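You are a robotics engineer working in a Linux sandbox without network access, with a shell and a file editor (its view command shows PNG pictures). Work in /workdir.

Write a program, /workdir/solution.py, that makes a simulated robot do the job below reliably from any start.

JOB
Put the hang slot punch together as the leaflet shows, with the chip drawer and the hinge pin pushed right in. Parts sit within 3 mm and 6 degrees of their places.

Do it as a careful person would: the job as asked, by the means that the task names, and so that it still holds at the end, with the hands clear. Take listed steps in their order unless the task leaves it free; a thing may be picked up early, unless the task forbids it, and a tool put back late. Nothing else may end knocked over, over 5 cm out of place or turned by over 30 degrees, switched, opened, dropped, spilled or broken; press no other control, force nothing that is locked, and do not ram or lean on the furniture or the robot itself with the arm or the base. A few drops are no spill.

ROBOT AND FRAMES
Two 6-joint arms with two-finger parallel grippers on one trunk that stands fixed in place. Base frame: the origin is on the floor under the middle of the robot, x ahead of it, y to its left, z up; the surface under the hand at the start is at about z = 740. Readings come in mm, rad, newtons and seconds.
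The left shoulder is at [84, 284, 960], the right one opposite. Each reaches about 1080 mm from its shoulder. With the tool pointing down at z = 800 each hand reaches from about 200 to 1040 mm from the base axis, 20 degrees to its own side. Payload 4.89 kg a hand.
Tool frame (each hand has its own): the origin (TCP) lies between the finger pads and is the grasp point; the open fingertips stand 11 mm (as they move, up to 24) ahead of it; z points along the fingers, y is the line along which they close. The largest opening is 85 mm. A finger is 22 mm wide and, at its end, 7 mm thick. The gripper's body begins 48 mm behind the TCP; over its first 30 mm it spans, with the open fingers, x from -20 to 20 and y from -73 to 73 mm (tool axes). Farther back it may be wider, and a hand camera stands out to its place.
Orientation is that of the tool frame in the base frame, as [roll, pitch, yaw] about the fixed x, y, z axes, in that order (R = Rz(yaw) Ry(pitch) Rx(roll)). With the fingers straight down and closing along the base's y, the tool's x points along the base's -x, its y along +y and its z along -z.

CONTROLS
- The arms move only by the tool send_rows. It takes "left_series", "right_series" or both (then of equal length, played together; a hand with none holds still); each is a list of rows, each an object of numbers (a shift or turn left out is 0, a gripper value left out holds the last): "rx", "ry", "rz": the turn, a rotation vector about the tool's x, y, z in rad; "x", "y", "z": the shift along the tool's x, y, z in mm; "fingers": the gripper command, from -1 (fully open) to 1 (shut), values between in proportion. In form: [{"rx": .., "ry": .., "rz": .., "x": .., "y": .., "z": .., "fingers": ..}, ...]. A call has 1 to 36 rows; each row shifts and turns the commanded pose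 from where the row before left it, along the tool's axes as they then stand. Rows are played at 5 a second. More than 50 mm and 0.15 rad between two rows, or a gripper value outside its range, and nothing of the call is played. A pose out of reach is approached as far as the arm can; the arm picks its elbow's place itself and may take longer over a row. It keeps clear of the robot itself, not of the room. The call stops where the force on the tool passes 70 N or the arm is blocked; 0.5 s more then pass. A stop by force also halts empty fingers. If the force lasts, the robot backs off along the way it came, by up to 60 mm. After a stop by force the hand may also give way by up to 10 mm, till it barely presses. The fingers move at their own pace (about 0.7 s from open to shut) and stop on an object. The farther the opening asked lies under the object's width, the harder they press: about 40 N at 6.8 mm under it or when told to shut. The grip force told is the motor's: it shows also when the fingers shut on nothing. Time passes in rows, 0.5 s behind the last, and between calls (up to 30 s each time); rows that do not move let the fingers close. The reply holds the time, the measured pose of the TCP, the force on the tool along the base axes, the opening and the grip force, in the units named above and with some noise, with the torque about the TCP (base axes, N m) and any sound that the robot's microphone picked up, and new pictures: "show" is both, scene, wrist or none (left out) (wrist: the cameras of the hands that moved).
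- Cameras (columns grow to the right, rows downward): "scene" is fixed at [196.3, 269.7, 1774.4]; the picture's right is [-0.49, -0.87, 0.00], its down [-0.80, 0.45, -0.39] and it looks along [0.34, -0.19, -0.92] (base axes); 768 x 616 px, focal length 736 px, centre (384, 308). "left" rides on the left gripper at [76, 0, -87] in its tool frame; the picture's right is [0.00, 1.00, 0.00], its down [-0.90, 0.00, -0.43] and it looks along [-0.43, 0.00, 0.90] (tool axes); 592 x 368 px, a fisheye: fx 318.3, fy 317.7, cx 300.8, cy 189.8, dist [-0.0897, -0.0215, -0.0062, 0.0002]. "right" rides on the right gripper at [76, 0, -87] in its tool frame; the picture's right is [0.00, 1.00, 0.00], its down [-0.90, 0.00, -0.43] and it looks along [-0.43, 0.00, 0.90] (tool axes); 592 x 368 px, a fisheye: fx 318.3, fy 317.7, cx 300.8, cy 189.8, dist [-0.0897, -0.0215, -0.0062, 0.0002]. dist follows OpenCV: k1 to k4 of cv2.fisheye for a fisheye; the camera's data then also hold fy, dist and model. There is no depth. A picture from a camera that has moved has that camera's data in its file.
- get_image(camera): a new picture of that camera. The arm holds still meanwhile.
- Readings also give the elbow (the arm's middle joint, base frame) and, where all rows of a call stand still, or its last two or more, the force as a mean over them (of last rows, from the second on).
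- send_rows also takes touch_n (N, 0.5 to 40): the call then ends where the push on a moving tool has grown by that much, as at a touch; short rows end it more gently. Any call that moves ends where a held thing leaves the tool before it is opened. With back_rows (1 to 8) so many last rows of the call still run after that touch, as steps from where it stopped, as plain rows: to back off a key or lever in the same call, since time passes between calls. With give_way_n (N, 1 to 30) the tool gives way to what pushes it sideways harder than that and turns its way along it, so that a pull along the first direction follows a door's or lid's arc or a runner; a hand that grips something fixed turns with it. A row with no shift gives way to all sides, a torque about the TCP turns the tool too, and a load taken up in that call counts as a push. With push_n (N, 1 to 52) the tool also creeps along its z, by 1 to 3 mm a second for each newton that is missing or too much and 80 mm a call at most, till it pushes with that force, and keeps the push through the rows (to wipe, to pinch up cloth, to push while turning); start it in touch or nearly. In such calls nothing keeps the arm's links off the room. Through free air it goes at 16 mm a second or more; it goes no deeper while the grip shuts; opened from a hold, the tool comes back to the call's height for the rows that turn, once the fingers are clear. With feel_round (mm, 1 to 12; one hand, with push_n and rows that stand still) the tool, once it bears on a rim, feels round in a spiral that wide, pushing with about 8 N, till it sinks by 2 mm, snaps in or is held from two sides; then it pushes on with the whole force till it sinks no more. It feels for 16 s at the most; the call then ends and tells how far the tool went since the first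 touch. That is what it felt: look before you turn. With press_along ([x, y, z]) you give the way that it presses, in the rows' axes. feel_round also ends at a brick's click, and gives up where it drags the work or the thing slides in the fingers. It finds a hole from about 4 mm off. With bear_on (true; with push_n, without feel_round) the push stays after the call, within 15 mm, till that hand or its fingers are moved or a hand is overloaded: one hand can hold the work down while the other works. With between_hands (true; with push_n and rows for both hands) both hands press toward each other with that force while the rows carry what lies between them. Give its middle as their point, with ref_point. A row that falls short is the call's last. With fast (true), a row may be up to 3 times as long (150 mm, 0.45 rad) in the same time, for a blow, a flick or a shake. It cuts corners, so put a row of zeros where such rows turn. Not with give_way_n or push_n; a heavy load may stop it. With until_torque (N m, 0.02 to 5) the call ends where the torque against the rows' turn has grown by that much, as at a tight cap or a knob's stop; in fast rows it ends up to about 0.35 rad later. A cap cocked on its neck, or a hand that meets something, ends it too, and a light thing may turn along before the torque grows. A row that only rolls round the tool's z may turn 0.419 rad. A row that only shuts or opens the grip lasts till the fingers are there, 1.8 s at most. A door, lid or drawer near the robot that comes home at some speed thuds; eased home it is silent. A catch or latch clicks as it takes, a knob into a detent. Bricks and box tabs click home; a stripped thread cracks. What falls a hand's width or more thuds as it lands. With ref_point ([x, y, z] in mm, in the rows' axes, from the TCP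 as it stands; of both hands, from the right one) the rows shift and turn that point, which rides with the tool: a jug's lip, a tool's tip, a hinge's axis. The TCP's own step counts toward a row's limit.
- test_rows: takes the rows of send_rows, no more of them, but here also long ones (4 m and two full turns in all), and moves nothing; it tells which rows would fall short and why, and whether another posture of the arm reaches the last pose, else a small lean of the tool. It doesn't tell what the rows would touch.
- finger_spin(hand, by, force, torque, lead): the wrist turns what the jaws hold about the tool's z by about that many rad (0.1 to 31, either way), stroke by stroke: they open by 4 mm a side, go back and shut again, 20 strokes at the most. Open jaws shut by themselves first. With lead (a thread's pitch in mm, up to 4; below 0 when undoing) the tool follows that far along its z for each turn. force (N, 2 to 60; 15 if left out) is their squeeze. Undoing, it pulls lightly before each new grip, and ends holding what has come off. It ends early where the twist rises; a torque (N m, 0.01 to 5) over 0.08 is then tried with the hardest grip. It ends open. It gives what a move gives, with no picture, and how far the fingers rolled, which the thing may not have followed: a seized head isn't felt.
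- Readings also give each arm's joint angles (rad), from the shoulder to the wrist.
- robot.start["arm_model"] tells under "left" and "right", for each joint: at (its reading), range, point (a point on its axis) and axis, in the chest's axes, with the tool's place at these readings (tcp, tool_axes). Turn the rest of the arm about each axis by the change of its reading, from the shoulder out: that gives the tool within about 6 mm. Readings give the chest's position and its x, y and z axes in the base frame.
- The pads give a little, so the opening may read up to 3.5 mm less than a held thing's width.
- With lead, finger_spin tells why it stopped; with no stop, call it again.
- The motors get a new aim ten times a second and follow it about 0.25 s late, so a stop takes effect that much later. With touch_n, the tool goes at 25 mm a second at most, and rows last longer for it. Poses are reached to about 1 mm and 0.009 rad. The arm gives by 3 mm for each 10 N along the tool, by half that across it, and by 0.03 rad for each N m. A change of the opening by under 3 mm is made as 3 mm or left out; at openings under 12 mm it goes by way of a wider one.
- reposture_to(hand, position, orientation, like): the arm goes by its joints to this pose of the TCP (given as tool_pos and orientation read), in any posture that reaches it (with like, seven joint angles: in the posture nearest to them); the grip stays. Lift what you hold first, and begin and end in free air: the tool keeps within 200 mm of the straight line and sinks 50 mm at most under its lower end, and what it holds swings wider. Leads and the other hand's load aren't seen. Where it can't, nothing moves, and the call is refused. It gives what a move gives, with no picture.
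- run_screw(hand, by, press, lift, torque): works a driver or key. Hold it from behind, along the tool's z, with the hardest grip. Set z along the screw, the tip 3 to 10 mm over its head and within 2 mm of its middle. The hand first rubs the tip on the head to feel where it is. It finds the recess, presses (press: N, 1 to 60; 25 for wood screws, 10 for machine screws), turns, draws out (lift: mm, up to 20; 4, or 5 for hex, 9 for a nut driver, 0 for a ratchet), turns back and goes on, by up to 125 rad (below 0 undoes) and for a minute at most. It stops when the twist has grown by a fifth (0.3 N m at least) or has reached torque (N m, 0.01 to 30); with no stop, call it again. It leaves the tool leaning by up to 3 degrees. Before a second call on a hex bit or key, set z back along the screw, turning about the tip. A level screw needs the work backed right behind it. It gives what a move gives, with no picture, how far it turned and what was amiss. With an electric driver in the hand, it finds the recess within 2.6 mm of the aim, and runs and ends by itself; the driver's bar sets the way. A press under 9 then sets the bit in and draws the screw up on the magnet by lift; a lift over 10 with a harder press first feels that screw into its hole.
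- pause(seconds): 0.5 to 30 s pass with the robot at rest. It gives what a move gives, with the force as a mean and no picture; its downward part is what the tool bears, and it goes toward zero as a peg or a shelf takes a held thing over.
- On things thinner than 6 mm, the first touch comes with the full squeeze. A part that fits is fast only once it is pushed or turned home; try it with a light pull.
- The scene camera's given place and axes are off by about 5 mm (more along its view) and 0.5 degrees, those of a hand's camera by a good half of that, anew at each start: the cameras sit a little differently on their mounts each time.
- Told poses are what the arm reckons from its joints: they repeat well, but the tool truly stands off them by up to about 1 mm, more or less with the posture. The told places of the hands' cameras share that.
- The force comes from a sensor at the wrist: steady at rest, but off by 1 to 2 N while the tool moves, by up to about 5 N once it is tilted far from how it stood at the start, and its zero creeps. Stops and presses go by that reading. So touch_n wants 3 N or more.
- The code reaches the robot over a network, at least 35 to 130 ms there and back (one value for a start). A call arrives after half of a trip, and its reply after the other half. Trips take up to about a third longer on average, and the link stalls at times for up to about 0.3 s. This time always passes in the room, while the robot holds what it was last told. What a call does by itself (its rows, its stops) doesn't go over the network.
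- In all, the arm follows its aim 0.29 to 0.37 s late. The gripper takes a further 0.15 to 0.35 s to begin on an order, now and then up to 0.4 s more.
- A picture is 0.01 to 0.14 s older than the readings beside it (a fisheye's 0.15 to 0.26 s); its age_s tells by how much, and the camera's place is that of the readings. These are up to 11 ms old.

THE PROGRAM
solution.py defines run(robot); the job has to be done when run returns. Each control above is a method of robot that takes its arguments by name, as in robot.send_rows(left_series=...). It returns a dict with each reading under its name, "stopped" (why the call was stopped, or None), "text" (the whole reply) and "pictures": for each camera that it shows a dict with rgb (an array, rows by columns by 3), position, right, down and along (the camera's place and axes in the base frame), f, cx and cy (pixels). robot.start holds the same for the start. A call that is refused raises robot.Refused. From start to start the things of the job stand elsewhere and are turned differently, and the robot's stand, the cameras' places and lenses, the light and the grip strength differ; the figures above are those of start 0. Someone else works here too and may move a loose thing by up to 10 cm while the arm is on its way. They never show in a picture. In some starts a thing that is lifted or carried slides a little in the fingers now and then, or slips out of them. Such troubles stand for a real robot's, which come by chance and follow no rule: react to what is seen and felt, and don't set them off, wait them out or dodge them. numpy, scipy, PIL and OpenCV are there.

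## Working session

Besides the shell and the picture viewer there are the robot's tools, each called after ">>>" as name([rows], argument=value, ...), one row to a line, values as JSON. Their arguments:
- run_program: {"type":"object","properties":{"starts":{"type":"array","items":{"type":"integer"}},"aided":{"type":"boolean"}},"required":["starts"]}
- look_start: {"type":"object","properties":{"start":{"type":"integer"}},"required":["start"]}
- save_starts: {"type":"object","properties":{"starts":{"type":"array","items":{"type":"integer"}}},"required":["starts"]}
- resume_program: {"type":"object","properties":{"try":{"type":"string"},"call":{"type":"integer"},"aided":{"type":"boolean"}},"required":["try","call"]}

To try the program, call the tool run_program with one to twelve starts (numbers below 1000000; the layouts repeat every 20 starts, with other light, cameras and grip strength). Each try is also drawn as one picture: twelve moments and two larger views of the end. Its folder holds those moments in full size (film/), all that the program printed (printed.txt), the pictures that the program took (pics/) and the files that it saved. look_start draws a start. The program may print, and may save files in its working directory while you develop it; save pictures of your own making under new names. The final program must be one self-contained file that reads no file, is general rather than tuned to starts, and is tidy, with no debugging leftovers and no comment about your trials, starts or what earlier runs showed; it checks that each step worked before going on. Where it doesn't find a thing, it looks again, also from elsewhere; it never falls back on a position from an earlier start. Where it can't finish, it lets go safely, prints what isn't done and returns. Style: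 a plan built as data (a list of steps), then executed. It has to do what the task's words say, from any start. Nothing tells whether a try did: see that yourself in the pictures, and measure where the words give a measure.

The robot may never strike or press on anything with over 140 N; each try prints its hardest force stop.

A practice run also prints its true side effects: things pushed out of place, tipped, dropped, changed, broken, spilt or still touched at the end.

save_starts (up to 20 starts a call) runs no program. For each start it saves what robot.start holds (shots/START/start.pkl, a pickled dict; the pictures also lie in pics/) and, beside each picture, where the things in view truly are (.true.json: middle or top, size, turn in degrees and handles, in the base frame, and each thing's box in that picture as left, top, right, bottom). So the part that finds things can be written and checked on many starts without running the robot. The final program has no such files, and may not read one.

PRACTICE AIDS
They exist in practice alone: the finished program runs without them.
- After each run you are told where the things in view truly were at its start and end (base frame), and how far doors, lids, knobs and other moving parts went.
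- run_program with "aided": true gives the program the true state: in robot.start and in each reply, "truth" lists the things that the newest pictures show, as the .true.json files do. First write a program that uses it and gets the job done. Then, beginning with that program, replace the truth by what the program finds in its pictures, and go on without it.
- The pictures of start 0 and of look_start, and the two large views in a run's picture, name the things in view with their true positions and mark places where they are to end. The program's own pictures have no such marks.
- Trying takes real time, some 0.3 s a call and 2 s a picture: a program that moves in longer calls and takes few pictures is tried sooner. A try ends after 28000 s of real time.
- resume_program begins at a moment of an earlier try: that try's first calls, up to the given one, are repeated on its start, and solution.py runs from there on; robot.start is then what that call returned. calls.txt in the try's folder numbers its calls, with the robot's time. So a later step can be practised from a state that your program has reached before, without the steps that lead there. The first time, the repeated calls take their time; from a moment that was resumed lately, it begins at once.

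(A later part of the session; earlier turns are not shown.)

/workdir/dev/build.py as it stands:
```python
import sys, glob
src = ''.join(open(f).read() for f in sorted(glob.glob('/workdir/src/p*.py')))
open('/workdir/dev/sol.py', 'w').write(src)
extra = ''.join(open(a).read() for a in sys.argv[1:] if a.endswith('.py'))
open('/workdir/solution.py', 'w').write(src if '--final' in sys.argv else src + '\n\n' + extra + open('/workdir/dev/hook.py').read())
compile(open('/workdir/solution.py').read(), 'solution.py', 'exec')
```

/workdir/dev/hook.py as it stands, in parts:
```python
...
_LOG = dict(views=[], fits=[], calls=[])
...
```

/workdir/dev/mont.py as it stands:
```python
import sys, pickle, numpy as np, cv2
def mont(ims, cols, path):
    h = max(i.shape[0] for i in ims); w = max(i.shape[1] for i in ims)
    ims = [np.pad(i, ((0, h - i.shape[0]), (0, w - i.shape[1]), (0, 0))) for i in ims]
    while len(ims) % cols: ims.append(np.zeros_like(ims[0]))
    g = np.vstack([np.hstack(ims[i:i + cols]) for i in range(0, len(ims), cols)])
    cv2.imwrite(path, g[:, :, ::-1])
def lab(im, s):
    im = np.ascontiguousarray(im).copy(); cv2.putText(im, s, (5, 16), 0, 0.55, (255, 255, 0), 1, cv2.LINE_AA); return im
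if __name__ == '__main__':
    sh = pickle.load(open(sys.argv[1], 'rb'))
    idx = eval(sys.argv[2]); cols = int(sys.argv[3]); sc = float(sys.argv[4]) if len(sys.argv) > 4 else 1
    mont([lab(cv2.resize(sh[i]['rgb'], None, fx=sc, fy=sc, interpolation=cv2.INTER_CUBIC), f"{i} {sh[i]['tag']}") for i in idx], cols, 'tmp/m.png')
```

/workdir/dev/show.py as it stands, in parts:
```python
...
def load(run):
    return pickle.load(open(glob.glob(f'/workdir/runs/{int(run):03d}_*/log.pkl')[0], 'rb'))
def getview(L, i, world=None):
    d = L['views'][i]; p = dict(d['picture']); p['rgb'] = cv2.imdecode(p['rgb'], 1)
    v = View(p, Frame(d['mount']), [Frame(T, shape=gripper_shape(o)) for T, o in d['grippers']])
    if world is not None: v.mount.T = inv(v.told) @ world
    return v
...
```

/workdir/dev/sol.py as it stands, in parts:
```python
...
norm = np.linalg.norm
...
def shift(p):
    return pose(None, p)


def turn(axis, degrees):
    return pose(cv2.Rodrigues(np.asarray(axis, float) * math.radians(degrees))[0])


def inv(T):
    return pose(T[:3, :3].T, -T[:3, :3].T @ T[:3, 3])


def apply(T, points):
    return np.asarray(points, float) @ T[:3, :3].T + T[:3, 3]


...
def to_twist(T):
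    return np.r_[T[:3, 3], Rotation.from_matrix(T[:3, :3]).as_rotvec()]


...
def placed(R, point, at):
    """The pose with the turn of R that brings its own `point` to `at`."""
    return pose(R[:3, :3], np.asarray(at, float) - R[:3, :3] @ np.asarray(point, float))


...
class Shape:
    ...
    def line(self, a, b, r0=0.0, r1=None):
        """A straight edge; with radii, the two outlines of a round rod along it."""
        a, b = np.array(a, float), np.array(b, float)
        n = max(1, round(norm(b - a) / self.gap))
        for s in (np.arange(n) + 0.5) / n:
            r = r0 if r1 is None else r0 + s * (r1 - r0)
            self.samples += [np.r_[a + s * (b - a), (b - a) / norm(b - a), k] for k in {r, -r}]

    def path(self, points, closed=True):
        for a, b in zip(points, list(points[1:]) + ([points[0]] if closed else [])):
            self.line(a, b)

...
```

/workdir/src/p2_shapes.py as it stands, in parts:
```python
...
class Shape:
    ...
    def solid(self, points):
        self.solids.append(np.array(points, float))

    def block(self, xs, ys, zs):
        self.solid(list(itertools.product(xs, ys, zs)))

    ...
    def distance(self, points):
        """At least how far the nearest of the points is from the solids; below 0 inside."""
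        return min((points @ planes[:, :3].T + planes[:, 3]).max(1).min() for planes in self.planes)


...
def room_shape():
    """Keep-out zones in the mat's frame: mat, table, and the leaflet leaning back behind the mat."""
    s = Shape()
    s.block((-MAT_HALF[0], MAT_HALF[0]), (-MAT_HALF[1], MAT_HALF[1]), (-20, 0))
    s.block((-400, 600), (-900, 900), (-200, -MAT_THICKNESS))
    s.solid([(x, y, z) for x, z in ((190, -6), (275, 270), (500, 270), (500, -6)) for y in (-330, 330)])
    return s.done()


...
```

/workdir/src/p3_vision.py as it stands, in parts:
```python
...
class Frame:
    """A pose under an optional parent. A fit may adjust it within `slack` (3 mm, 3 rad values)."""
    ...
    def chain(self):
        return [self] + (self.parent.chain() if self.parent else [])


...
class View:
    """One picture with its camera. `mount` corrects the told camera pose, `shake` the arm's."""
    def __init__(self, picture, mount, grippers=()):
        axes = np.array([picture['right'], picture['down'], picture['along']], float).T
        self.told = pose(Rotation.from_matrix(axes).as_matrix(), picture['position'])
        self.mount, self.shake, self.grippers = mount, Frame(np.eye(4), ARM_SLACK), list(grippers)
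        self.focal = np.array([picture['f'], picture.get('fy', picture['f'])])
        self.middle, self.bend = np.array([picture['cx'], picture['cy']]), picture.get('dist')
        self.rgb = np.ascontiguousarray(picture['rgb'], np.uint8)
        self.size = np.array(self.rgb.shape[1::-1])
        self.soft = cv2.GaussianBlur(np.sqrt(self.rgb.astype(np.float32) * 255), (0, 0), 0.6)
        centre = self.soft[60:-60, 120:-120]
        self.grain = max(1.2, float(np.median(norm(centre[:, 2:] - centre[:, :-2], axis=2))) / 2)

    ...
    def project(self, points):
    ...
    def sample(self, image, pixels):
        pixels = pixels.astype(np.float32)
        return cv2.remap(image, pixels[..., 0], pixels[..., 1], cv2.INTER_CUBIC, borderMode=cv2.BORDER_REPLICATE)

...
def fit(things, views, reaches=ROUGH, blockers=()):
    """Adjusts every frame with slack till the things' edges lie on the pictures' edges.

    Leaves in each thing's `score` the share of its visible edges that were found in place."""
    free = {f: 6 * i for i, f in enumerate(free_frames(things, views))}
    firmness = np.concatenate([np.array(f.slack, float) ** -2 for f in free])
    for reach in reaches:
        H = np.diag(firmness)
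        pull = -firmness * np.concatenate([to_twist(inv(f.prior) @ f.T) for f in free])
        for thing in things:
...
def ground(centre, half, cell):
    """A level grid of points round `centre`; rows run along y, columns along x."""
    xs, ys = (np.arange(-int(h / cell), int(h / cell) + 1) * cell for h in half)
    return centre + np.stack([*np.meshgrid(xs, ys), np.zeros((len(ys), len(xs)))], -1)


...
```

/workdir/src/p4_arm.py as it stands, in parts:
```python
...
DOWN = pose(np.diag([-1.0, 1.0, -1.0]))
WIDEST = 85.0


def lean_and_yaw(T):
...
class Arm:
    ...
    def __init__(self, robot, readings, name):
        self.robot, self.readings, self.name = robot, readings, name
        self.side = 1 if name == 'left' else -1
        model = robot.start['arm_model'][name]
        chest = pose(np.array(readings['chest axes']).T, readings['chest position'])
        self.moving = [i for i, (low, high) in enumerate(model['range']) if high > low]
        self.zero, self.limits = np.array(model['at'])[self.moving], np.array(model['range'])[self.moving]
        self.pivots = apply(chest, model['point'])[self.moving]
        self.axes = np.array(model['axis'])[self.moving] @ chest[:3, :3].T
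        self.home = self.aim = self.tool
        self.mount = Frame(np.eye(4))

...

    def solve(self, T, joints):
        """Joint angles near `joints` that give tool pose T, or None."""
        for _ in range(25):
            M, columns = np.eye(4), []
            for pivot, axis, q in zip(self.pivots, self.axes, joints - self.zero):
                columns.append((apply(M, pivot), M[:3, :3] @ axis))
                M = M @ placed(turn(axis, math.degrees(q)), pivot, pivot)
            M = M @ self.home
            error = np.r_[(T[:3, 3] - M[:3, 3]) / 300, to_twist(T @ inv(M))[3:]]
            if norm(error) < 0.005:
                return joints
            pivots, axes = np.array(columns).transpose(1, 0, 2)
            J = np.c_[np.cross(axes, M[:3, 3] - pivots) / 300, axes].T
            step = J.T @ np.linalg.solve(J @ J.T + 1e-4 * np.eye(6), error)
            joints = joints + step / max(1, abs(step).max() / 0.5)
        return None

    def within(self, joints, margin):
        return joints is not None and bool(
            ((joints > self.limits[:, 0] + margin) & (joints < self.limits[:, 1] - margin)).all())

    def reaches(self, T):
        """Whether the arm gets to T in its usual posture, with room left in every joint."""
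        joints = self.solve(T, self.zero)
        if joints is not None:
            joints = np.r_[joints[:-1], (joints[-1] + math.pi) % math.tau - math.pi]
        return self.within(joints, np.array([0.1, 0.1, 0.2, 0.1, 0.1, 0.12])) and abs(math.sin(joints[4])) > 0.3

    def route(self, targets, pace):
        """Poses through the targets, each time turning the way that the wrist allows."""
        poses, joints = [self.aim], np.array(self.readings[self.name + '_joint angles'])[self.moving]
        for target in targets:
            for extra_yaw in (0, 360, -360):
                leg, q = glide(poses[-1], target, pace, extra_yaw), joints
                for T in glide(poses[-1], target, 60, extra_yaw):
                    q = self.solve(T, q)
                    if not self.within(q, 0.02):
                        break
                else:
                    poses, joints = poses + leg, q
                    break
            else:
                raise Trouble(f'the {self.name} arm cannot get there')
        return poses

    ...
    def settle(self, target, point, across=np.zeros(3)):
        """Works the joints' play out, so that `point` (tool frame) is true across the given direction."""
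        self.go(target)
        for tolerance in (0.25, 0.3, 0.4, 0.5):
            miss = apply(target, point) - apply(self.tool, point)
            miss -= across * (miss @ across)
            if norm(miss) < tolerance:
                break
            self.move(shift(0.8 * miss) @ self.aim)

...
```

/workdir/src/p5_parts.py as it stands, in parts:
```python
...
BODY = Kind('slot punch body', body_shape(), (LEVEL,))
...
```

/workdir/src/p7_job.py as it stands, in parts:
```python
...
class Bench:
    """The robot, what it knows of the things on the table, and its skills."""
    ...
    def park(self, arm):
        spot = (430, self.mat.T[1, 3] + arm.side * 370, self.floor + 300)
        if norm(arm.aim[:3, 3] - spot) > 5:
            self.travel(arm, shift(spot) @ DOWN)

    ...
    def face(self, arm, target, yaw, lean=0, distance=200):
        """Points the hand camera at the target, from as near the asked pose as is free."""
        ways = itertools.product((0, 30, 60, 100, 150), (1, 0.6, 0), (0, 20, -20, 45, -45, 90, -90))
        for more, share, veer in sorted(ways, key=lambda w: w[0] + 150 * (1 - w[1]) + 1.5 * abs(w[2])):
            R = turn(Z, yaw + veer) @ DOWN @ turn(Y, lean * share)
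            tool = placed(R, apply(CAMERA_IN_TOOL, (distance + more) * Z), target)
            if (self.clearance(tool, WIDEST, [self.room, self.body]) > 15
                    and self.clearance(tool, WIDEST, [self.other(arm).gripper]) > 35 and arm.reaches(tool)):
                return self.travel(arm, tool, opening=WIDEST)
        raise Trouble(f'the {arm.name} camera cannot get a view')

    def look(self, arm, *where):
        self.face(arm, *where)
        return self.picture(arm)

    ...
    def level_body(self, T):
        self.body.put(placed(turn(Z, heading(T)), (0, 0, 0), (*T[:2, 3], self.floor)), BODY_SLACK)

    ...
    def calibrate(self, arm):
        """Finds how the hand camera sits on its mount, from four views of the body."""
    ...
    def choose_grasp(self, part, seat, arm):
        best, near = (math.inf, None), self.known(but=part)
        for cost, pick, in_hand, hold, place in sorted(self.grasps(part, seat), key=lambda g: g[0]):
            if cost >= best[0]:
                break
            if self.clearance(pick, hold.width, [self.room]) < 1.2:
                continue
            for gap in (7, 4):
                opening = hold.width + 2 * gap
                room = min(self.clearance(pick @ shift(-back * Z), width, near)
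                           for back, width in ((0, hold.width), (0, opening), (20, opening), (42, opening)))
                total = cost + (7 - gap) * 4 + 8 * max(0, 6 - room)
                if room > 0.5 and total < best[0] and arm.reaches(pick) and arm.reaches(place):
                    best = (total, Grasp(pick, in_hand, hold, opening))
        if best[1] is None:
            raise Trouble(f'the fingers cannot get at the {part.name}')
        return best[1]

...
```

```bash
cd /workdir && python3 dev/show.py 7 | sed -n 1,45p
```

```text
f0 [0] ['body'] call 3 0.77 
f1 [0, 1, 2, 3] ['body'] call 3 0.79 
f2 [4] ['body'] call 12 0.69 
f3 [4, 5, 6, 7] ['body'] call 12 0.73 
f4 [8, 9] ['drawer'] call 20 0.83 
f5 [10] ['drawer'] call 24 0.81 
f6 [11, 12] ['body'] call 34 0.72 
f7 [11, 12] ['drawer'] call 34 0.76 
f8 [11, 12] ['drawer', 'body'] call 34 0.76/0.72 
f9 [13, 14] ['body'] call 37 0.71 
f10 [13, 14] ['drawer'] call 37 0.77 
f11 [13, 14] ['drawer', 'body'] call 37 0.77/0.71 
f12 [15] ['body'] call 60 0.66 
f13 [15] ['drawer', 'body'] call 60 0.76/0.66 
f14 [16, 17] ['plate'] call 63 0.62 
f15 [18] ['plate'] call 67 0.80 
f16 [19] ['body'] call 77 0.84 
f17 [19] ['plate'] call 77 0.75 
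f18 [19] ['plate', 'body'] call 77 0.75/0.83 
f19 [20] ['body'] call 83 0.77 
f20 [20] ['plate'] call 83 0.67 
f21 [20] ['plate', 'body'] call 83 0.67/0.77 
f22 [21] ['body'] call 91 0.81 
f23 [21] ['plate', 'body'] call 91 0.80/0.81 
f24 [22, 23] ['block'] call 93 0.55 
f25 [24] ['block'] call 97 0.54 
f26 [25] ['body'] call 104 0.86 
f27 [25] ['block'] call 104 0.78 
f28 [25] ['block', 'body'] call 104 0.78/0.86 
f29 [26] ['body'] call 110 0.83 
f30 [26] ['block'] call 110 0.82 
f31 [26] ['block', 'body'] call 110 0.82/0.83 
f32 [27] ['body'] call 120 0.75 
f33 [27] ['block', 'body'] call 120 0.78/0.74 
f34 [28, 29] ['spring'] call 122 0.51 
f35 [30] ['spring'] call 126 0.52 
f36 [31] ['body'] call 135 0.78 
f37 [31] ['spring'] call 135 0.52 
f38 [31] ['spring', 'body'] call 135 0.52/0.77 
f39 [32] ['body'] call 141 0.76 
f40 [32] ['spring'] call 141 0.51 
f41 [32] ['spring', 'body'] call 141 0.52/0.76 
f42 [33] ['body'] call 148 0.72 
f43 [33] ['spring'] call 148 0.61 
```

```bash
cd /workdir && python3 dev/show.py 7 14,24,25,34,35,37,40,43,27 4 f; cp tmp/m.png tmp/a.png; cat > tmp/t5.py <<'E'
import sys; sys.path.insert(0,'/workdir/dev')
from show import *
L=load(7); ims=[]
for k in (34,35,37,40,43,46):
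    f=L['fits'][k]
    for i,W in f['views']:
        v=getview(L,i,W); c=v.project(apply(f['things'][0][1],(0,0,8))).astype(int); r=22 if k==34 else 40
        im=v.rgb[c[1]-r:c[1]+r,c[0]-r:c[0]+r]
        ims.append(lab((255*(cv2.resize(im,(400,400),interpolation=cv2.INTER_CUBIC)/255.)**.7).astype(np.uint8),f'f{k} v{i}'))
mont(ims,4,'tmp/b.png')
E
python3 tmp/t5.py
```

```text
(no output)
```

View /workdir/tmp/a.png

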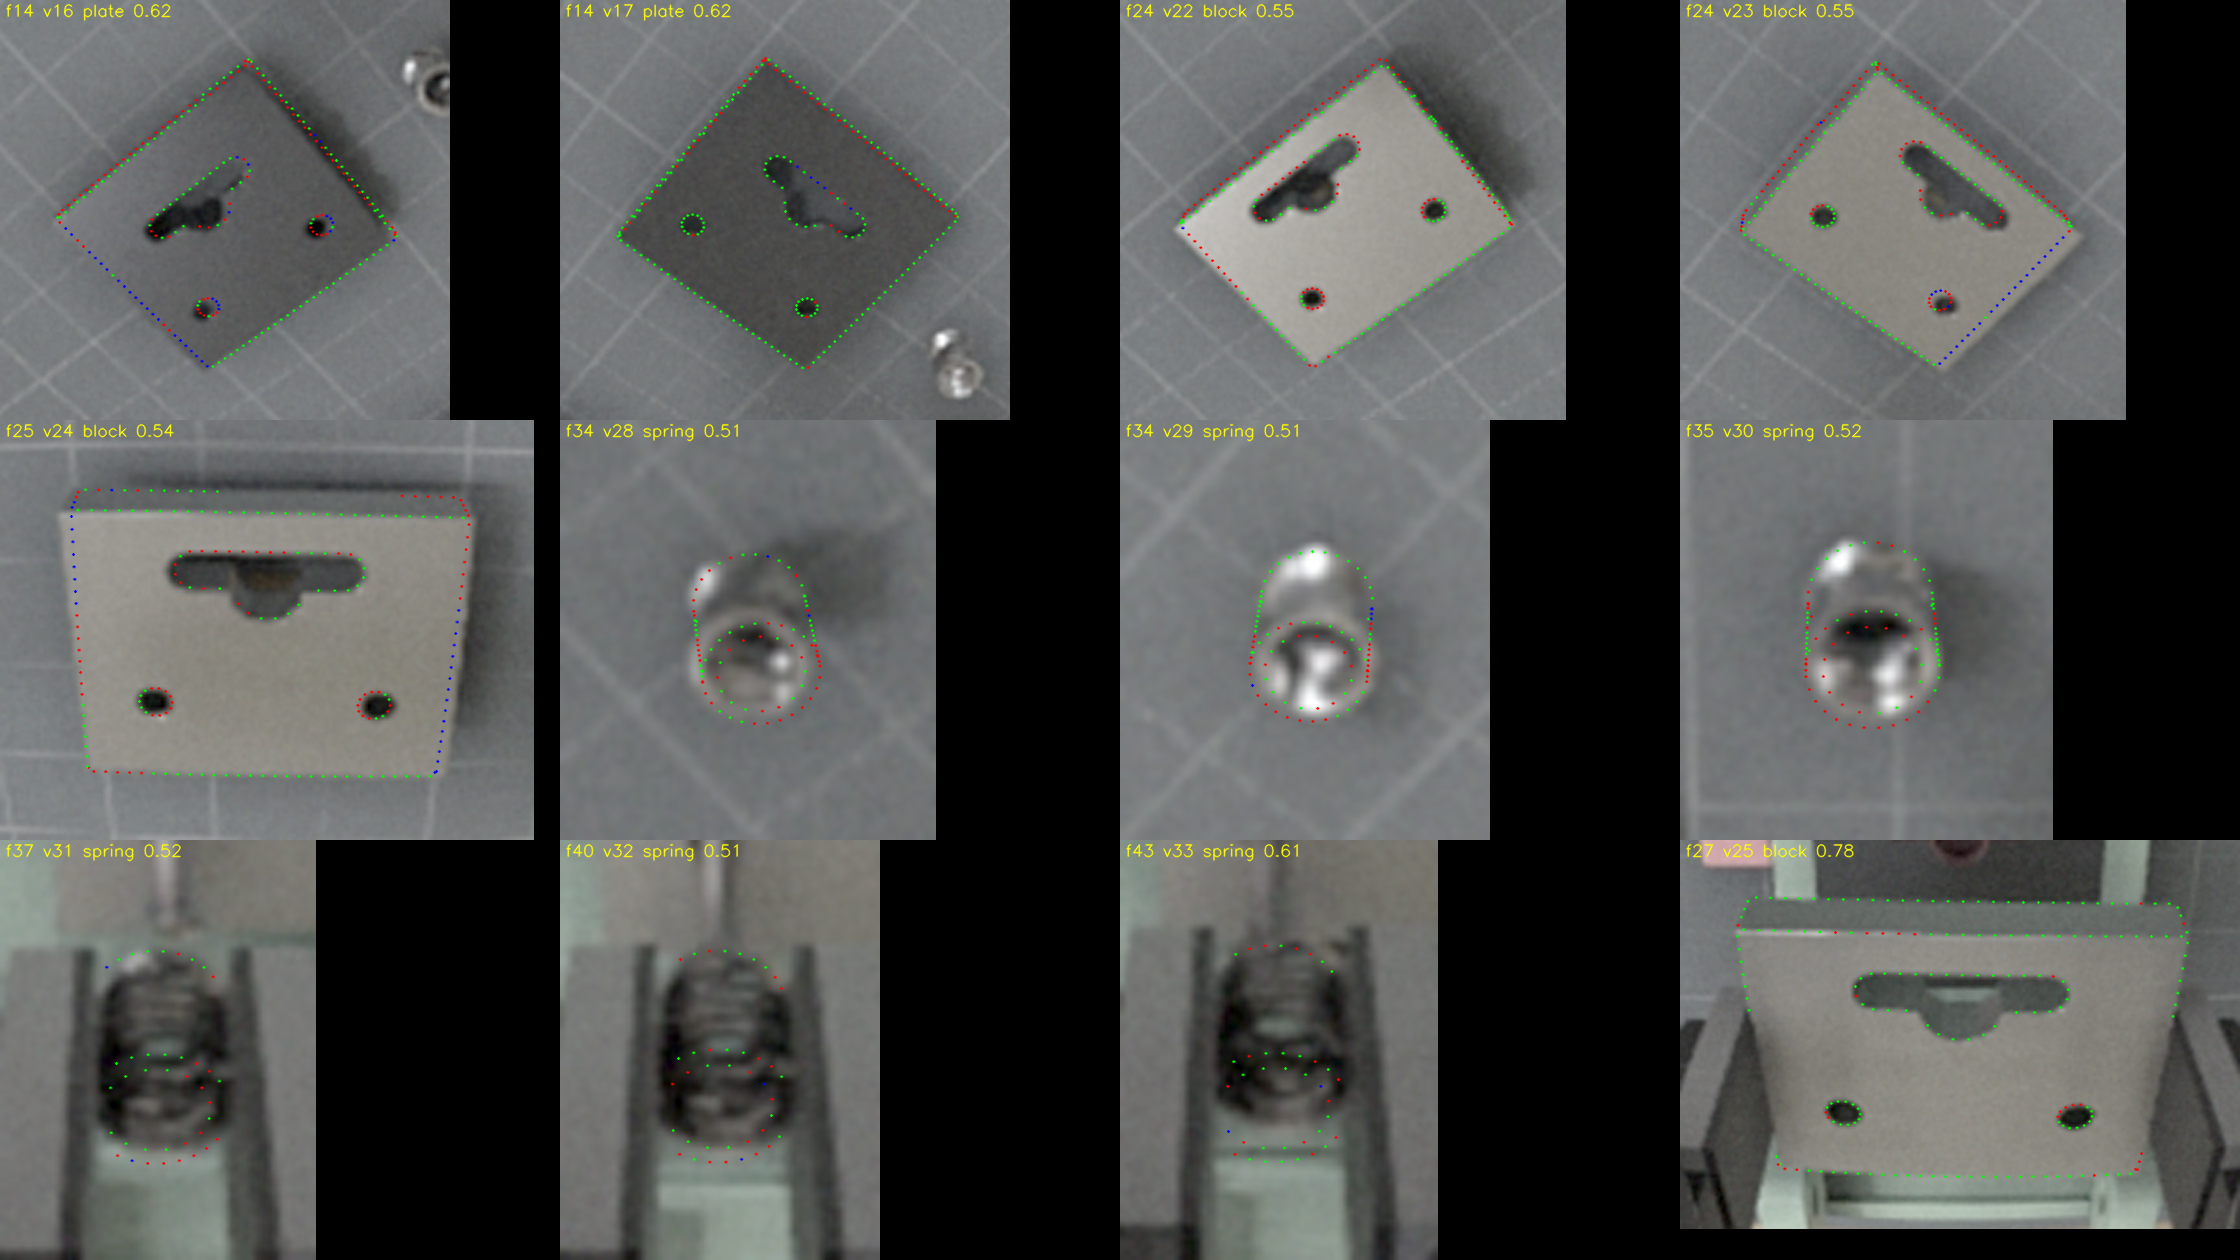

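View /workdir/tmp/b.png

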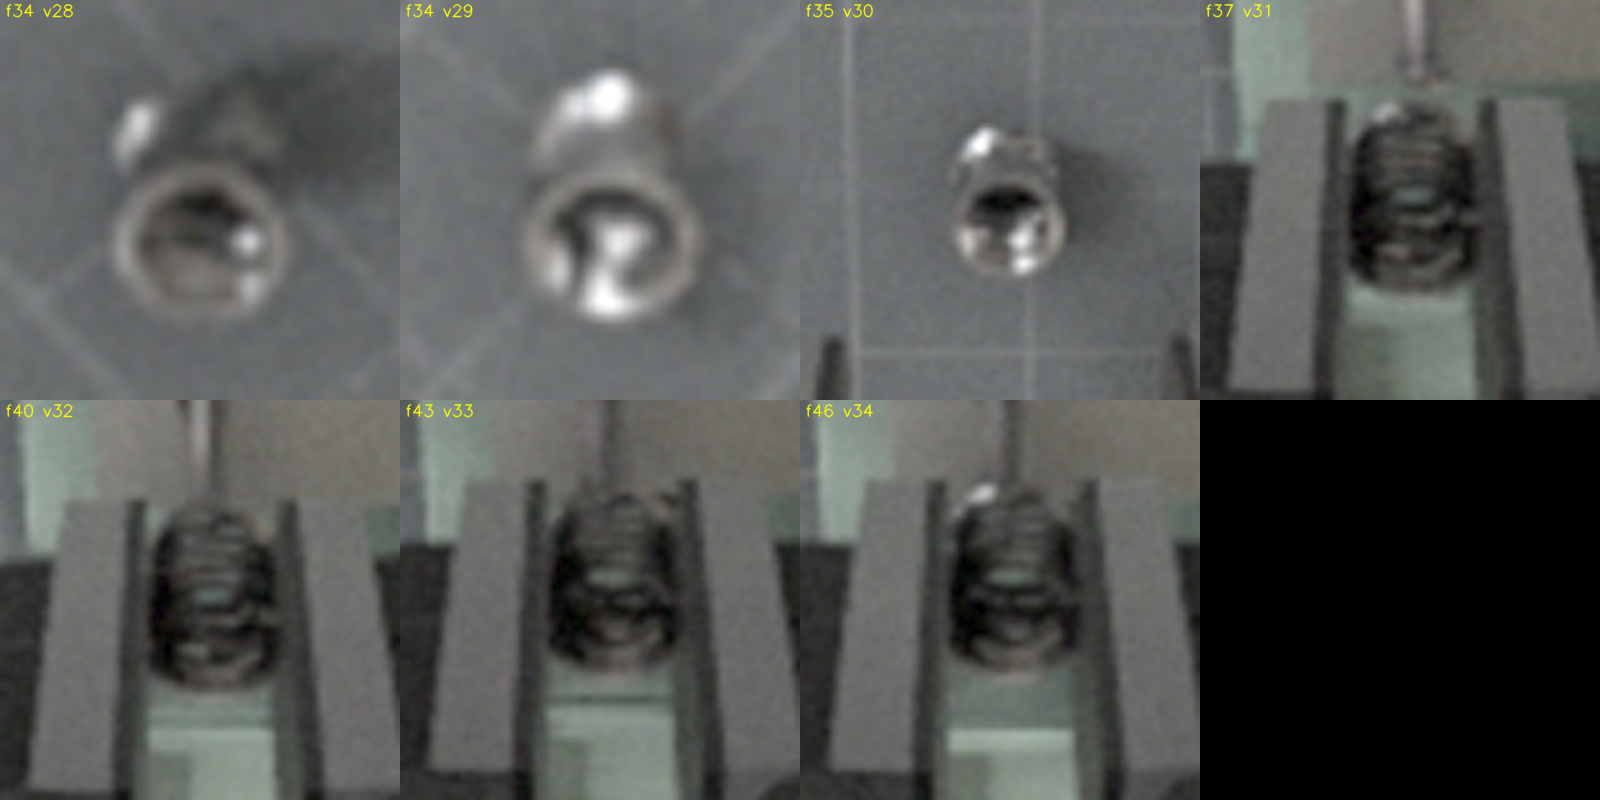

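```bash
cd /workdir && cat > tmp/t6.py <<'E'
import sys; sys.path.insert(0,'/workdir/dev')
from show import *
ims=[]
for n in (0,5,10,17,18,19):
    s=pickle.load(open(f'shots/{n}/start.pkl','rb'))
    v=View(s['pictures']['scene'],Frame(np.eye(4)))
    g=ground(np.array([550,50,740.]),(500,900),2.5)
    im=v.sample(v.rgb,v.project(g))[::-1,::-1].transpose(1,0,2).copy()
    for y in range(-800,901,200):
        c=int((950-y)/2.5); cv2.line(im,(c,0),(c,8),(255,0,0),1); cv2.putText(im,str(y),(c-12,395),0,0.35,(255,0,0))
    for x in range(200,1001,200):
        r=int((1050-x)/2.5); cv2.putText(im,str(x),(0,r+3),0,0.35,(255,0,0))
    ims.append(lab(im,f"{n} L{np.round(s['left_tool_pos'])} R{np.round(s['right_tool_pos'])}"))
mont(ims,2,'tmp/m.png')
for n in range(20):
    s=pickle.load(open(f'shots/{n}/start.pkl','rb')); print(n,s['left_tool_pos'],s['right_tool_pos'],np.round(s['pictures']['scene']['position']),s['chest position'])
E
python3 tmp/t6.py
```

```text
0 [606.8, 382.3, 1054.0] [549.6, -107.8, 1092.8] [ 196.  270. 1774.] [-0.2, 0.0, 960.1]
1 [554.7, 342.1, 1036.7] [538.6, -155.9, 1076.7] [  -5.   61. 2087.] [-0.1, -0.1, 960.0]
2 [567.3, 247.3, 1029.1] [574.1, -197.6, 1080.3] [  47.  -61. 1785.] [0.0, -0.1, 960.0]
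3 [616.3, 254.7, 999.1] [591.1, -329.2, 1091.7] [ 313. -242. 1757.] [0.0, 0.0, 960.1]
4 [547.6, 118.5, 1105.2] [608.9, -346.3, 1094.8] [ 148. -110. 1785.] [0.1, 0.1, 960.1]
5 [651.7, 401.2, 1025.6] [660.4, -231.3, 1053.8] [ 269.  -35. 1793.] [-0.0, 0.1, 959.8]
6 [674.8, 352.5, 1026.0] [653.5, -207.4, 1059.1] [ 208.   84. 1800.] [-0.1, 0.1, 960.0]
7 [649.3, 354.4, 1097.8] [535.8, -165.0, 1015.3] [ 269.    2. 1802.] [-0.1, -0.0, 960.1]
8 [585.9, 147.5, 999.2] [526.2, -313.6, 1056.5] [ 127.  -89. 1721.] [-0.2, -0.0, 960.0]
9 [668.8, 400.1, 1062.1] [541.3, -146.2, 1053.8] [ 223.   87. 1855.] [-0.1, -0.0, 960.0]
10 [564.0, 228.8, 1030.1] [716.0, -364.3, 1006.4] [ 114.   -7. 1761.] [-0.1, -0.0, 960.1]
11 [436.2, 351.9, 1026.1] [625.1, -196.6, 1102.9] [ 263. -142. 1747.] [0.1, -0.1, 960.1]
12 [569.9, 376.3, 1071.7] [623.7, -137.4, 1025.7] [ 242.  -94. 1782.] [0.0, -0.0, 959.9]
13 [679.0, 310.2, 1034.5] [661.6, -271.3, 1030.7] [ 286.   89. 1803.] [0.1, 0.1, 959.9]
14 [546.2, 271.1, 1064.0] [543.6, -136.3, 1067.1] [ 116.  -43. 1817.] [-0.1, -0.0, 960.0]
15 [625.1, 293.5, 1010.3] [588.9, -195.6, 1034.3] [ 225.  313. 1769.] [-0.0, -0.1, 959.9]
16 [613.2, 231.7, 1003.5] [629.6, -208.1, 1101.0] [ 281.   31. 1812.] [0.2, 0.1, 960.0]
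17 [638.3, 432.6, 1095.3] [543.7, -135.7, 1100.7] [ 162.  230. 1769.] [0.1, 0.1, 959.9]
18 [537.6, 158.5, 1097.9] [608.2, -329.0, 1057.2] [ 248.  -30. 1816.] [-0.2, 0.0, 959.9]
19 [655.8, 421.6, 1093.1] [559.2, -42.2, 1008.5] [ 197.    9. 1856.] [0.1, 0.1, 960.0]
```

View /workdir/tmp/m.png

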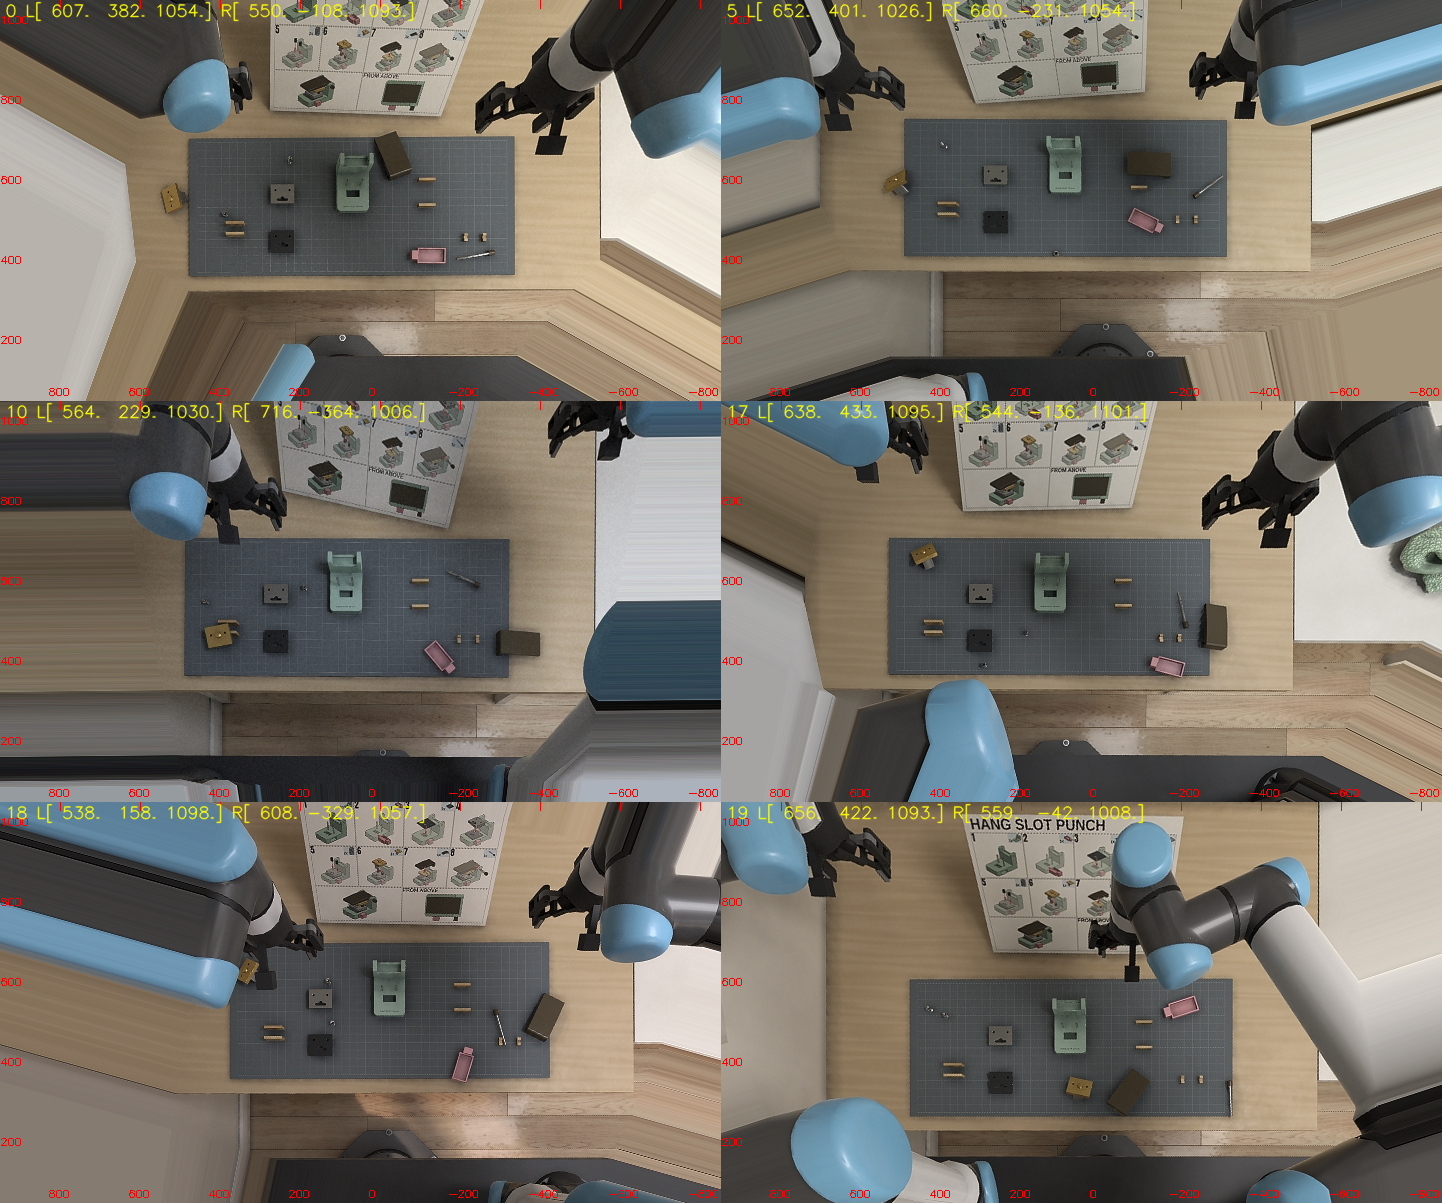

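```bash
cd /workdir && python3 - <<'E'
import pickle, numpy as np
np.set_printoptions(suppress=True, linewidth=200)
s=pickle.load(open('shots/0/start.pkl','rb'))
m=s['arm_model']['left']
for k in m: print(k, np.round(m[k],3).tolist())
print(s['left_elbow'])
E
cat runs/007_start13/calls.txt | head -5; ps aux --sort=-%cpu | head -5
```

```text
at [-0.178, 0.116, 0.0, 1.676, 1.792, 1.571, -0.177]
range [[-2.967, 2.967], [-1.658, 1.955], [0.0, 0.0], [0.035, 2.862], [-1.152, 4.765], [-2.967, 2.967], [-3.054, 3.054]]
point [[60.0, 420.0, 0.0], [84.4, 284.2, 0.0], [84.4, 284.2, 0.0], [109.6, 421.8, 422.2], [486.0, 489.3, 336.2], [508.4, 364.3, 336.2], [606.9, 381.9, 236.2]]
axis [[0.0, 0.0, -1.0], [-0.176, 0.984, 0.0], [0.0, 0.0, 0.0], [-0.176, 0.984, 0.0], [0.176, -0.984, 0.0], [0.984, 0.176, 0.0], [-0.0, 0.0, 1.0]]
1 2.6 s send_rows
2 6.2 s send_rows
3 6.3 s get_image
4 8.6 s send_rows
5 8.7 s get_image
USER       PID %CPU %MEM    VSZ   RSS TTY      STAT START   TIME COMMAND
root         1  0.3  0.3  65100 12920 ?        S<Ll 10:09   0:19 /process_api --firecracker-init --addr 0.0.0.0:2024 --max-ws-buffer-size 32768 --block-local-connections --log-vsock-port 5002 --control-vsock-port 5001 --listen-vsock-port 2024 --tcp-readiness-only --auth-required
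root      1478  0.3  0.0      0     0 ?        I    10:50   0:09 [kdamond.0]
root      1647  0.0  0.0      0     0 ?        I    11:09   0:00 [kworker/0:0-cgroup_pidlist_destroy]Traceback (most recent call last):
  File "<stdin>", line 5, in <module>
    return _wrapfunc(a, 'round', decimals=decimals, out=out)
    return _wrapit(obj, method, *args, **kwds)
    result = getattr(arr, method)(*args, **kwds)
numpy._core._exceptions._UFuncOutputCastingError: Cannot cast ufunc 'multiply' output from dtype('float64') to dtype('bool') with casting rule 'same_kind'
```

```bash
cd /workdir && python3 - <<'E'
p='src/p4_arm.py'; s=open(p).read()
a=s.index('    def solve(self'); b=s.index('    def within(')
s=s[:a]+'''    def chain(self, joints):
        """The joints' pivots and axes, and the tool's pose, at these joint angles."""
        M, pivots, axes = np.eye(4), [], []
        for pivot, axis, q in zip(self.pivots, self.axes, joints - self.zero):
            pivots.append(apply(M, pivot))
            axes.append(M[:3, :3] @ axis)
            M = M @ placed(turn(axis, math.degrees(q)), pivot, pivot)
        return np.array(pivots), np.array(axes), M @ self.home

    def solve(self, T, joints):
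        """Joint angles near `joints` that give tool pose T, or None."""
        for _ in range(25):
            pivots, axes, M = self.chain(joints)
            error = np.r_[(T[:3, 3] - M[:3, 3]) / 300, to_twist(T @ inv(M))[3:]]
            if norm(error) < 0.005:
                return joints
            J = np.c_[np.cross(axes, M[:3, 3] - pivots) / 300, axes].T
            step = J.T @ np.linalg.solve(J @ J.T + 1e-4 * np.eye(6), error)
            joints = joints + step / max(1, abs(step).max() / 0.5)
        return None

'''+s[b:]
a=s.index('    def reaches(self'); b=s.index('    def route(')
s=s[:a]+'''    def reaches(self, T, room):
        """Whether the arm gets to T in its usual posture, with play in every joint and its links off the room."""
        joints = self.solve(T, self.zero)
        if joints is None:
            return False
        joints = np.r_[joints[:-1], (joints[-1] + math.pi) % math.tau - math.pi]
        return (self.within(joints, np.array([0.1, 0.1, 0.2, 0.1, 0.1, 0.12])) and abs(math.sin(joints[4])) > 0.3
                and room.shape.distance(apply(inv(room.world), self.chain(joints)[0][2:])) > LINK_RADIUS)

'''+s[b:]
s=s.replace("WIDEST = 85.0\n","WIDEST = 85.0\nLINK_RADIUS = 62.0\n")
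s=s.replace("for tolerance in (0.25, 0.3, 0.4, 0.5):","for tolerance in (0.4, 0.6):")
open(p,'w').write(s)
p='src/p2_shapes.py'; s=open(p).read()
s=s.replace('''    """Keep-out zones in the mat's frame: mat, table, and the leaflet leaning back behind the mat."""''','''    """Keep-out zones in the mat's frame: mat, table, the wall on the left, and the leaflet behind the mat."""''')
s=s.replace("""    s.solid([(x, y, z) for x, z in ((190, -6)""","""    s.block((-900, 900), (610, 900), (-200, 1500))
    s.solid([(x, y, z) for x, z in ((190, -6)""")
open(p,'w').write(s)
p='src/p7_job.py'; s=open(p).read()
s=s.replace("arm.reaches(tool)","arm.reaches(tool, self.room)").replace("arm.reaches(pick) and arm.reaches(place)","arm.reaches(pick, self.room) and arm.reaches(place, self.room)")
s=s.replace("spot = (430, self.mat.T[1, 3] + arm.side * 370, self.floor + 300)","spot = (430, self.mat.T[1, 3] + arm.side * 350, self.floor + 300)")
open(p,'w').write(s)
E
cat > dev/collect.py <<'E'
def run(robot):
    b = Bench(robot)
    truth = robot.start['truth']
    where = {t['name']: np.array(t['centre']) for t in truth}
    b.mat.T = shift((480, 0, b.floor))
    for arm in b.arms:
        b.park(arm)
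    r = robot.get_image(camera='scene')
    View(r['pictures']['scene'], Frame(np.eye(4)))
    truth = {(t['name'], tuple(t['centre'])): t for t in truth + r['truth']}.values()
    where = {t['name']: np.array(t['centre']) for t in truth}
    b.mat.T = shift((*where['grey work mat'][:2], b.floor))
    b.level_body(shift(where[BODY.name]))
    for arm in b.arms:
        b.calibrate(arm)
        for y in (60, 230, 400):
            b.look(arm, apply(b.mat.T, (0, arm.side * y, 0)), -90 * arm.side, 15, 310)
        for t in truth:
            if t['name'].split()[-1] in (('spring', 'head') if arm is b.left else ('drawer', 'lever', 'pin')):
                print(t['name'], t['centre'], len(_LOG['views']))
                for yaw in (-50, 50):
                    b.look(arm, np.array(t['centre']), yaw, -5, 180)
        b.park(arm)
E
python3 dev/build.py dev/collect.py; (for i in $(seq 1 60); do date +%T; ps aux --sort=-%cpu | sed -n 2,4p | cut -c1-160; ls runs | tr '\n' ' '; echo; sleep 20; done > tmp/top.txt 2>&1 &)
```

```text
(no output)
```

>>> run_program(starts=[0,11,10,6], aided=true)

```text
start 0: the program ran to its end; ended at 133 s after 57 calls; force stops 0; side effects: none; picture: runs/008_start0/film.png
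truly, at the start (base frame, mm): chip drawer middle [408.0, -100.0, 754.0], turned 89.0 degrees; die plate middle [444.0, 254.0, 756.0], turned -90.0 degrees; guide block middle [558.0, 254.0, 757.0], turned -90.0 degrees; return spring middle [511.0, 394.0, 754.0], turned 81.0 degrees; return spring middle [643.0, 236.0, 754.0], turned -48.0 degrees; punch head middle [551.0, 519.0, 748.0], turned 13.0 degrees; slot punch lever middle [652.0, -14.0, 753.0], turned 109.0 degrees; hinge pin middle [408.0, -216.0, 751.0], turned -80.0 degrees; slot punch body middle [574.0, 84.0, 781.0], turned -90.0 degrees; grey work mat middle [532.0, 84.0, 755.0], turned -90.0 degrees; punch leaflet middle [857.0, 70.0, 873.0], turned -92.0 degrees
truly, at the end (base frame, mm): chip drawer middle [466.0, -117.0, 754.0], turned 81.0 degrees; die plate middle [444.0, 254.0, 756.0], turned -90.0 degrees; guide block middle [558.0, 254.0, 757.0], turned -90.0 degrees; return spring middle [511.0, 394.0, 754.0], turned 81.0 degrees; return spring middle [643.0, 236.0, 754.0], turned -48.0 degrees; punch head middle [551.0, 519.0, 748.0], turned 13.0 degrees; slot punch lever middle [652.0, -14.0, 753.0], turned 109.0 degrees; hinge pin middle [408.0, -216.0, 751.0], turned -80.0 degrees
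mount left [ 0.8648  0.6248  2.6654  0.0007 -0.0038  0.0004] body [574.429  84.247 747.472   0.001  -0.002   0.001] 0.8332138005603589
return spring [511.0, 394.0, 754.0] 8
return spring [643.0, 236.0, 754.0] 10
punch head [551.0, 519.0, 748.0] 12
mount right [ 1.4254 -1.459  -2.5444 -0.0025  0.0009  0.0008] body [573.031  84.926 744.874   0.002  -0.001  -0.001] 0.780336816025848
chip drawer [408.0, -100.0, 754.0] 21
slot punch lever [652.0, -14.0, 753.0] 23
hinge pin [408.0, -216.0, 751.0] 25
cpu 5 pictures 27

start 11: the program ran to its end; ended at 135 s after 57 calls; force stops 0; side effects: none; picture: runs/008_start11/film.png
truly, at the start (base frame, mm): chip drawer middle [411.0, -112.0, 754.0], turned 4.0 degrees; die plate middle [444.0, 154.0, 756.0], turned -90.0 degrees; guide block middle [558.0, 154.0, 757.0], turned -90.0 degrees; return spring middle [441.0, 55.0, 754.0], turned 132.0 degrees; return spring middle [532.0, 397.0, 745.0], turned 0.0 degrees; punch head middle [604.0, 280.0, 754.0], turned -104.0 degrees; slot punch lever middle [652.0, 119.0, 753.0], turned 36.0 degrees; hinge pin middle [468.0, -176.0, 751.0], turned 30.0 degrees; punch leaflet middle [832.0, -39.0, 873.0], turned -91.0 degrees; slot punch body middle [574.0, -16.0, 781.0], turned -90.0 degrees; grey work mat middle [532.0, -16.0, 755.0], turned -90.0 degrees
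truly, at the end (base frame, mm): chip drawer middle [411.0, -112.0, 754.0], turned 4.0 degrees; die plate middle [444.0, 154.0, 756.0], turned -90.0 degrees; guide block middle [558.0, 154.0, 757.0], turned -90.0 degrees; return spring middle [441.0, 55.0, 754.0], turned 132.0 degrees; return spring middle [532.0, 397.0, 745.0], turned 0.0 degrees; punch head middle [604.0, 280.0, 754.0], turned -104.0 degrees; slot punch lever middle [652.0, 119.0, 753.0], turned 36.0 degrees; hinge pin middle [468.0, -176.0, 751.0], turned 30.0 degrees
mount left [-0.2242  2.0755  2.2322 -0.0053  0.006   0.0018] body [573.737 -15.751 746.014  -0.001   0.002   0.003] 0.8233951140866225
return spring [441.0, 55.0, 754.0] 8
return spring [532.0, 397.0, 745.0] 10
punch head [604.0, 280.0, 754.0] 12
mount right [ 0.7329 -1.5165  0.0394  0.0031  0.0058 -0.0005] body [573.127 -17.12  747.123   0.     -0.001   0.   ] 0.7995448569553105
chip drawer [411.0, -112.0, 754.0] 21
slot punch lever [652.0, 119.0, 753.0] 23
hinge pin [468.0, -176.0, 751.0] 25
cpu 5 pictures 27

start 10: the program ran to its end; ended at 136 s after 57 calls; force stops 0; side effects: none; picture: runs/008_start10/film.png
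truly, at the start (base frame, mm): chip drawer middle [405.0, -147.0, 754.0], turned -140.0 degrees; die plate middle [444.0, 254.0, 756.0], turned -90.0 degrees; guide block middle [558.0, 254.0, 757.0], turned -90.0 degrees; return spring middle [541.0, 428.0, 754.0], turned 107.0 degrees; return spring middle [576.0, 186.0, 754.0], turned 128.0 degrees; punch head middle [450.0, 387.0, 765.0], turned -79.0 degrees; slot punch lever middle [442.0, -337.0, 750.0], turned 1.0 degrees; hinge pin middle [602.0, -200.0, 751.0], turned -116.0 degrees; slot punch body middle [574.0, 84.0, 781.0], turned -90.0 degrees; grey work mat middle [532.0, 84.0, 755.0], turned -90.0 degrees; punch leaflet middle [867.0, 19.0, 873.0], turned -103.0 degrees
truly, at the end (base frame, mm): chip drawer middle [405.0, -147.0, 754.0], turned -140.0 degrees; die plate middle [444.0, 254.0, 756.0], turned -90.0 degrees; guide block middle [558.0, 254.0, 757.0], turned -90.0 degrees; return spring middle [541.0, 428.0, 754.0], turned 107.0 degrees; return spring middle [576.0, 186.0, 754.0], turned 128.0 degrees; punch head middle [450.0, 387.0, 765.0], turned -79.0 degrees; slot punch lever middle [442.0, -337.0, 750.0], turned 1.0 degrees; hinge pin middle [602.0, -200.0, 751.0], turned -116.0 degrees
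mount left [ 0.9936 -1.9708 -3.2104  0.0013 -0.0008  0.0024] body [573.502  83.633 744.844   0.      0.001   0.002] 0.7208429777643788
return spring [541.0, 428.0, 754.0] 8
return spring [576.0, 186.0, 754.0] 10
punch head [450.0, 387.0, 765.0] 12
mount right [ 0.0911  1.6162  1.7618 -0.0003  0.002   0.0013] body [574.037  82.141 747.144   0.001  -0.001  -0.   ] 0.7422219825154022
chip drawer [405.0, -147.0, 754.0] 21
slot punch lever [442.0, -337.0, 750.0] 23
hinge pin [602.0, -200.0, 751.0] 25
cpu 5 pictures 27

start 6: the program ran to its end; ended at 131 s after 57 calls; force stops 0; side effects: none; picture: runs/008_start6/film.png
truly, at the start (base frame, mm): chip drawer middle [422.0, -22.0, 754.0], turned 96.0 degrees; die plate middle [394.0, 254.0, 756.0], turned -90.0 degrees; guide block middle [508.0, 254.0, 757.0], turned -90.0 degrees; return spring middle [465.0, 256.0, 754.0], turned 8.0 degrees; return spring middle [614.0, 143.0, 754.0], turned -45.0 degrees; punch head middle [309.0, 191.0, 754.0], turned -179.0 degrees; slot punch lever middle [384.0, -332.0, 751.0], turned -76.0 degrees; hinge pin middle [339.0, -111.0, 749.0], turned 176.0 degrees; punch leaflet middle [787.0, 26.0, 873.0], turned -85.0 degrees; slot punch body middle [524.0, 84.0, 781.0], turned -90.0 degrees; grey work mat middle [482.0, 84.0, 755.0], turned -90.0 degrees
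truly, at the end (base frame, mm): chip drawer middle [422.0, -22.0, 754.0], turned 96.0 degrees; die plate middle [394.0, 254.0, 756.0], turned -90.0 degrees; guide block middle [508.0, 254.0, 757.0], turned -90.0 degrees; return spring middle [465.0, 256.0, 754.0], turned 8.0 degrees; return spring middle [614.0, 143.0, 754.0], turned -45.0 degrees; punch head middle [309.0, 191.0, 754.0], turned -179.0 degrees; slot punch lever middle [384.0, -332.0, 751.0], turned -76.0 degrees; hinge pin middle [339.0, -111.0, 749.0], turned 176.0 degrees
mount left [-3.3235 -0.1823  0.5299 -0.0045  0.0036  0.0029] body [523.936  83.595 746.062  -0.002  -0.001  -0.001] 0.8250301120186103
return spring [465.0, 256.0, 754.0] 8
return spring [614.0, 143.0, 754.0] 10
punch head [309.0, 191.0, 754.0] 12
mount right [ 0.2452 -0.6876  1.4381  0.0003  0.0019 -0.0015] body [524.397  85.131 747.132   0.003  -0.001  -0.001] 0.7696649128147827
chip drawer [422.0, -22.0, 754.0] 21
slot punch lever [384.0, -332.0, 751.0] 23
hinge pin [339.0, -111.0, 749.0] 25
cpu 5 pictures 27
```

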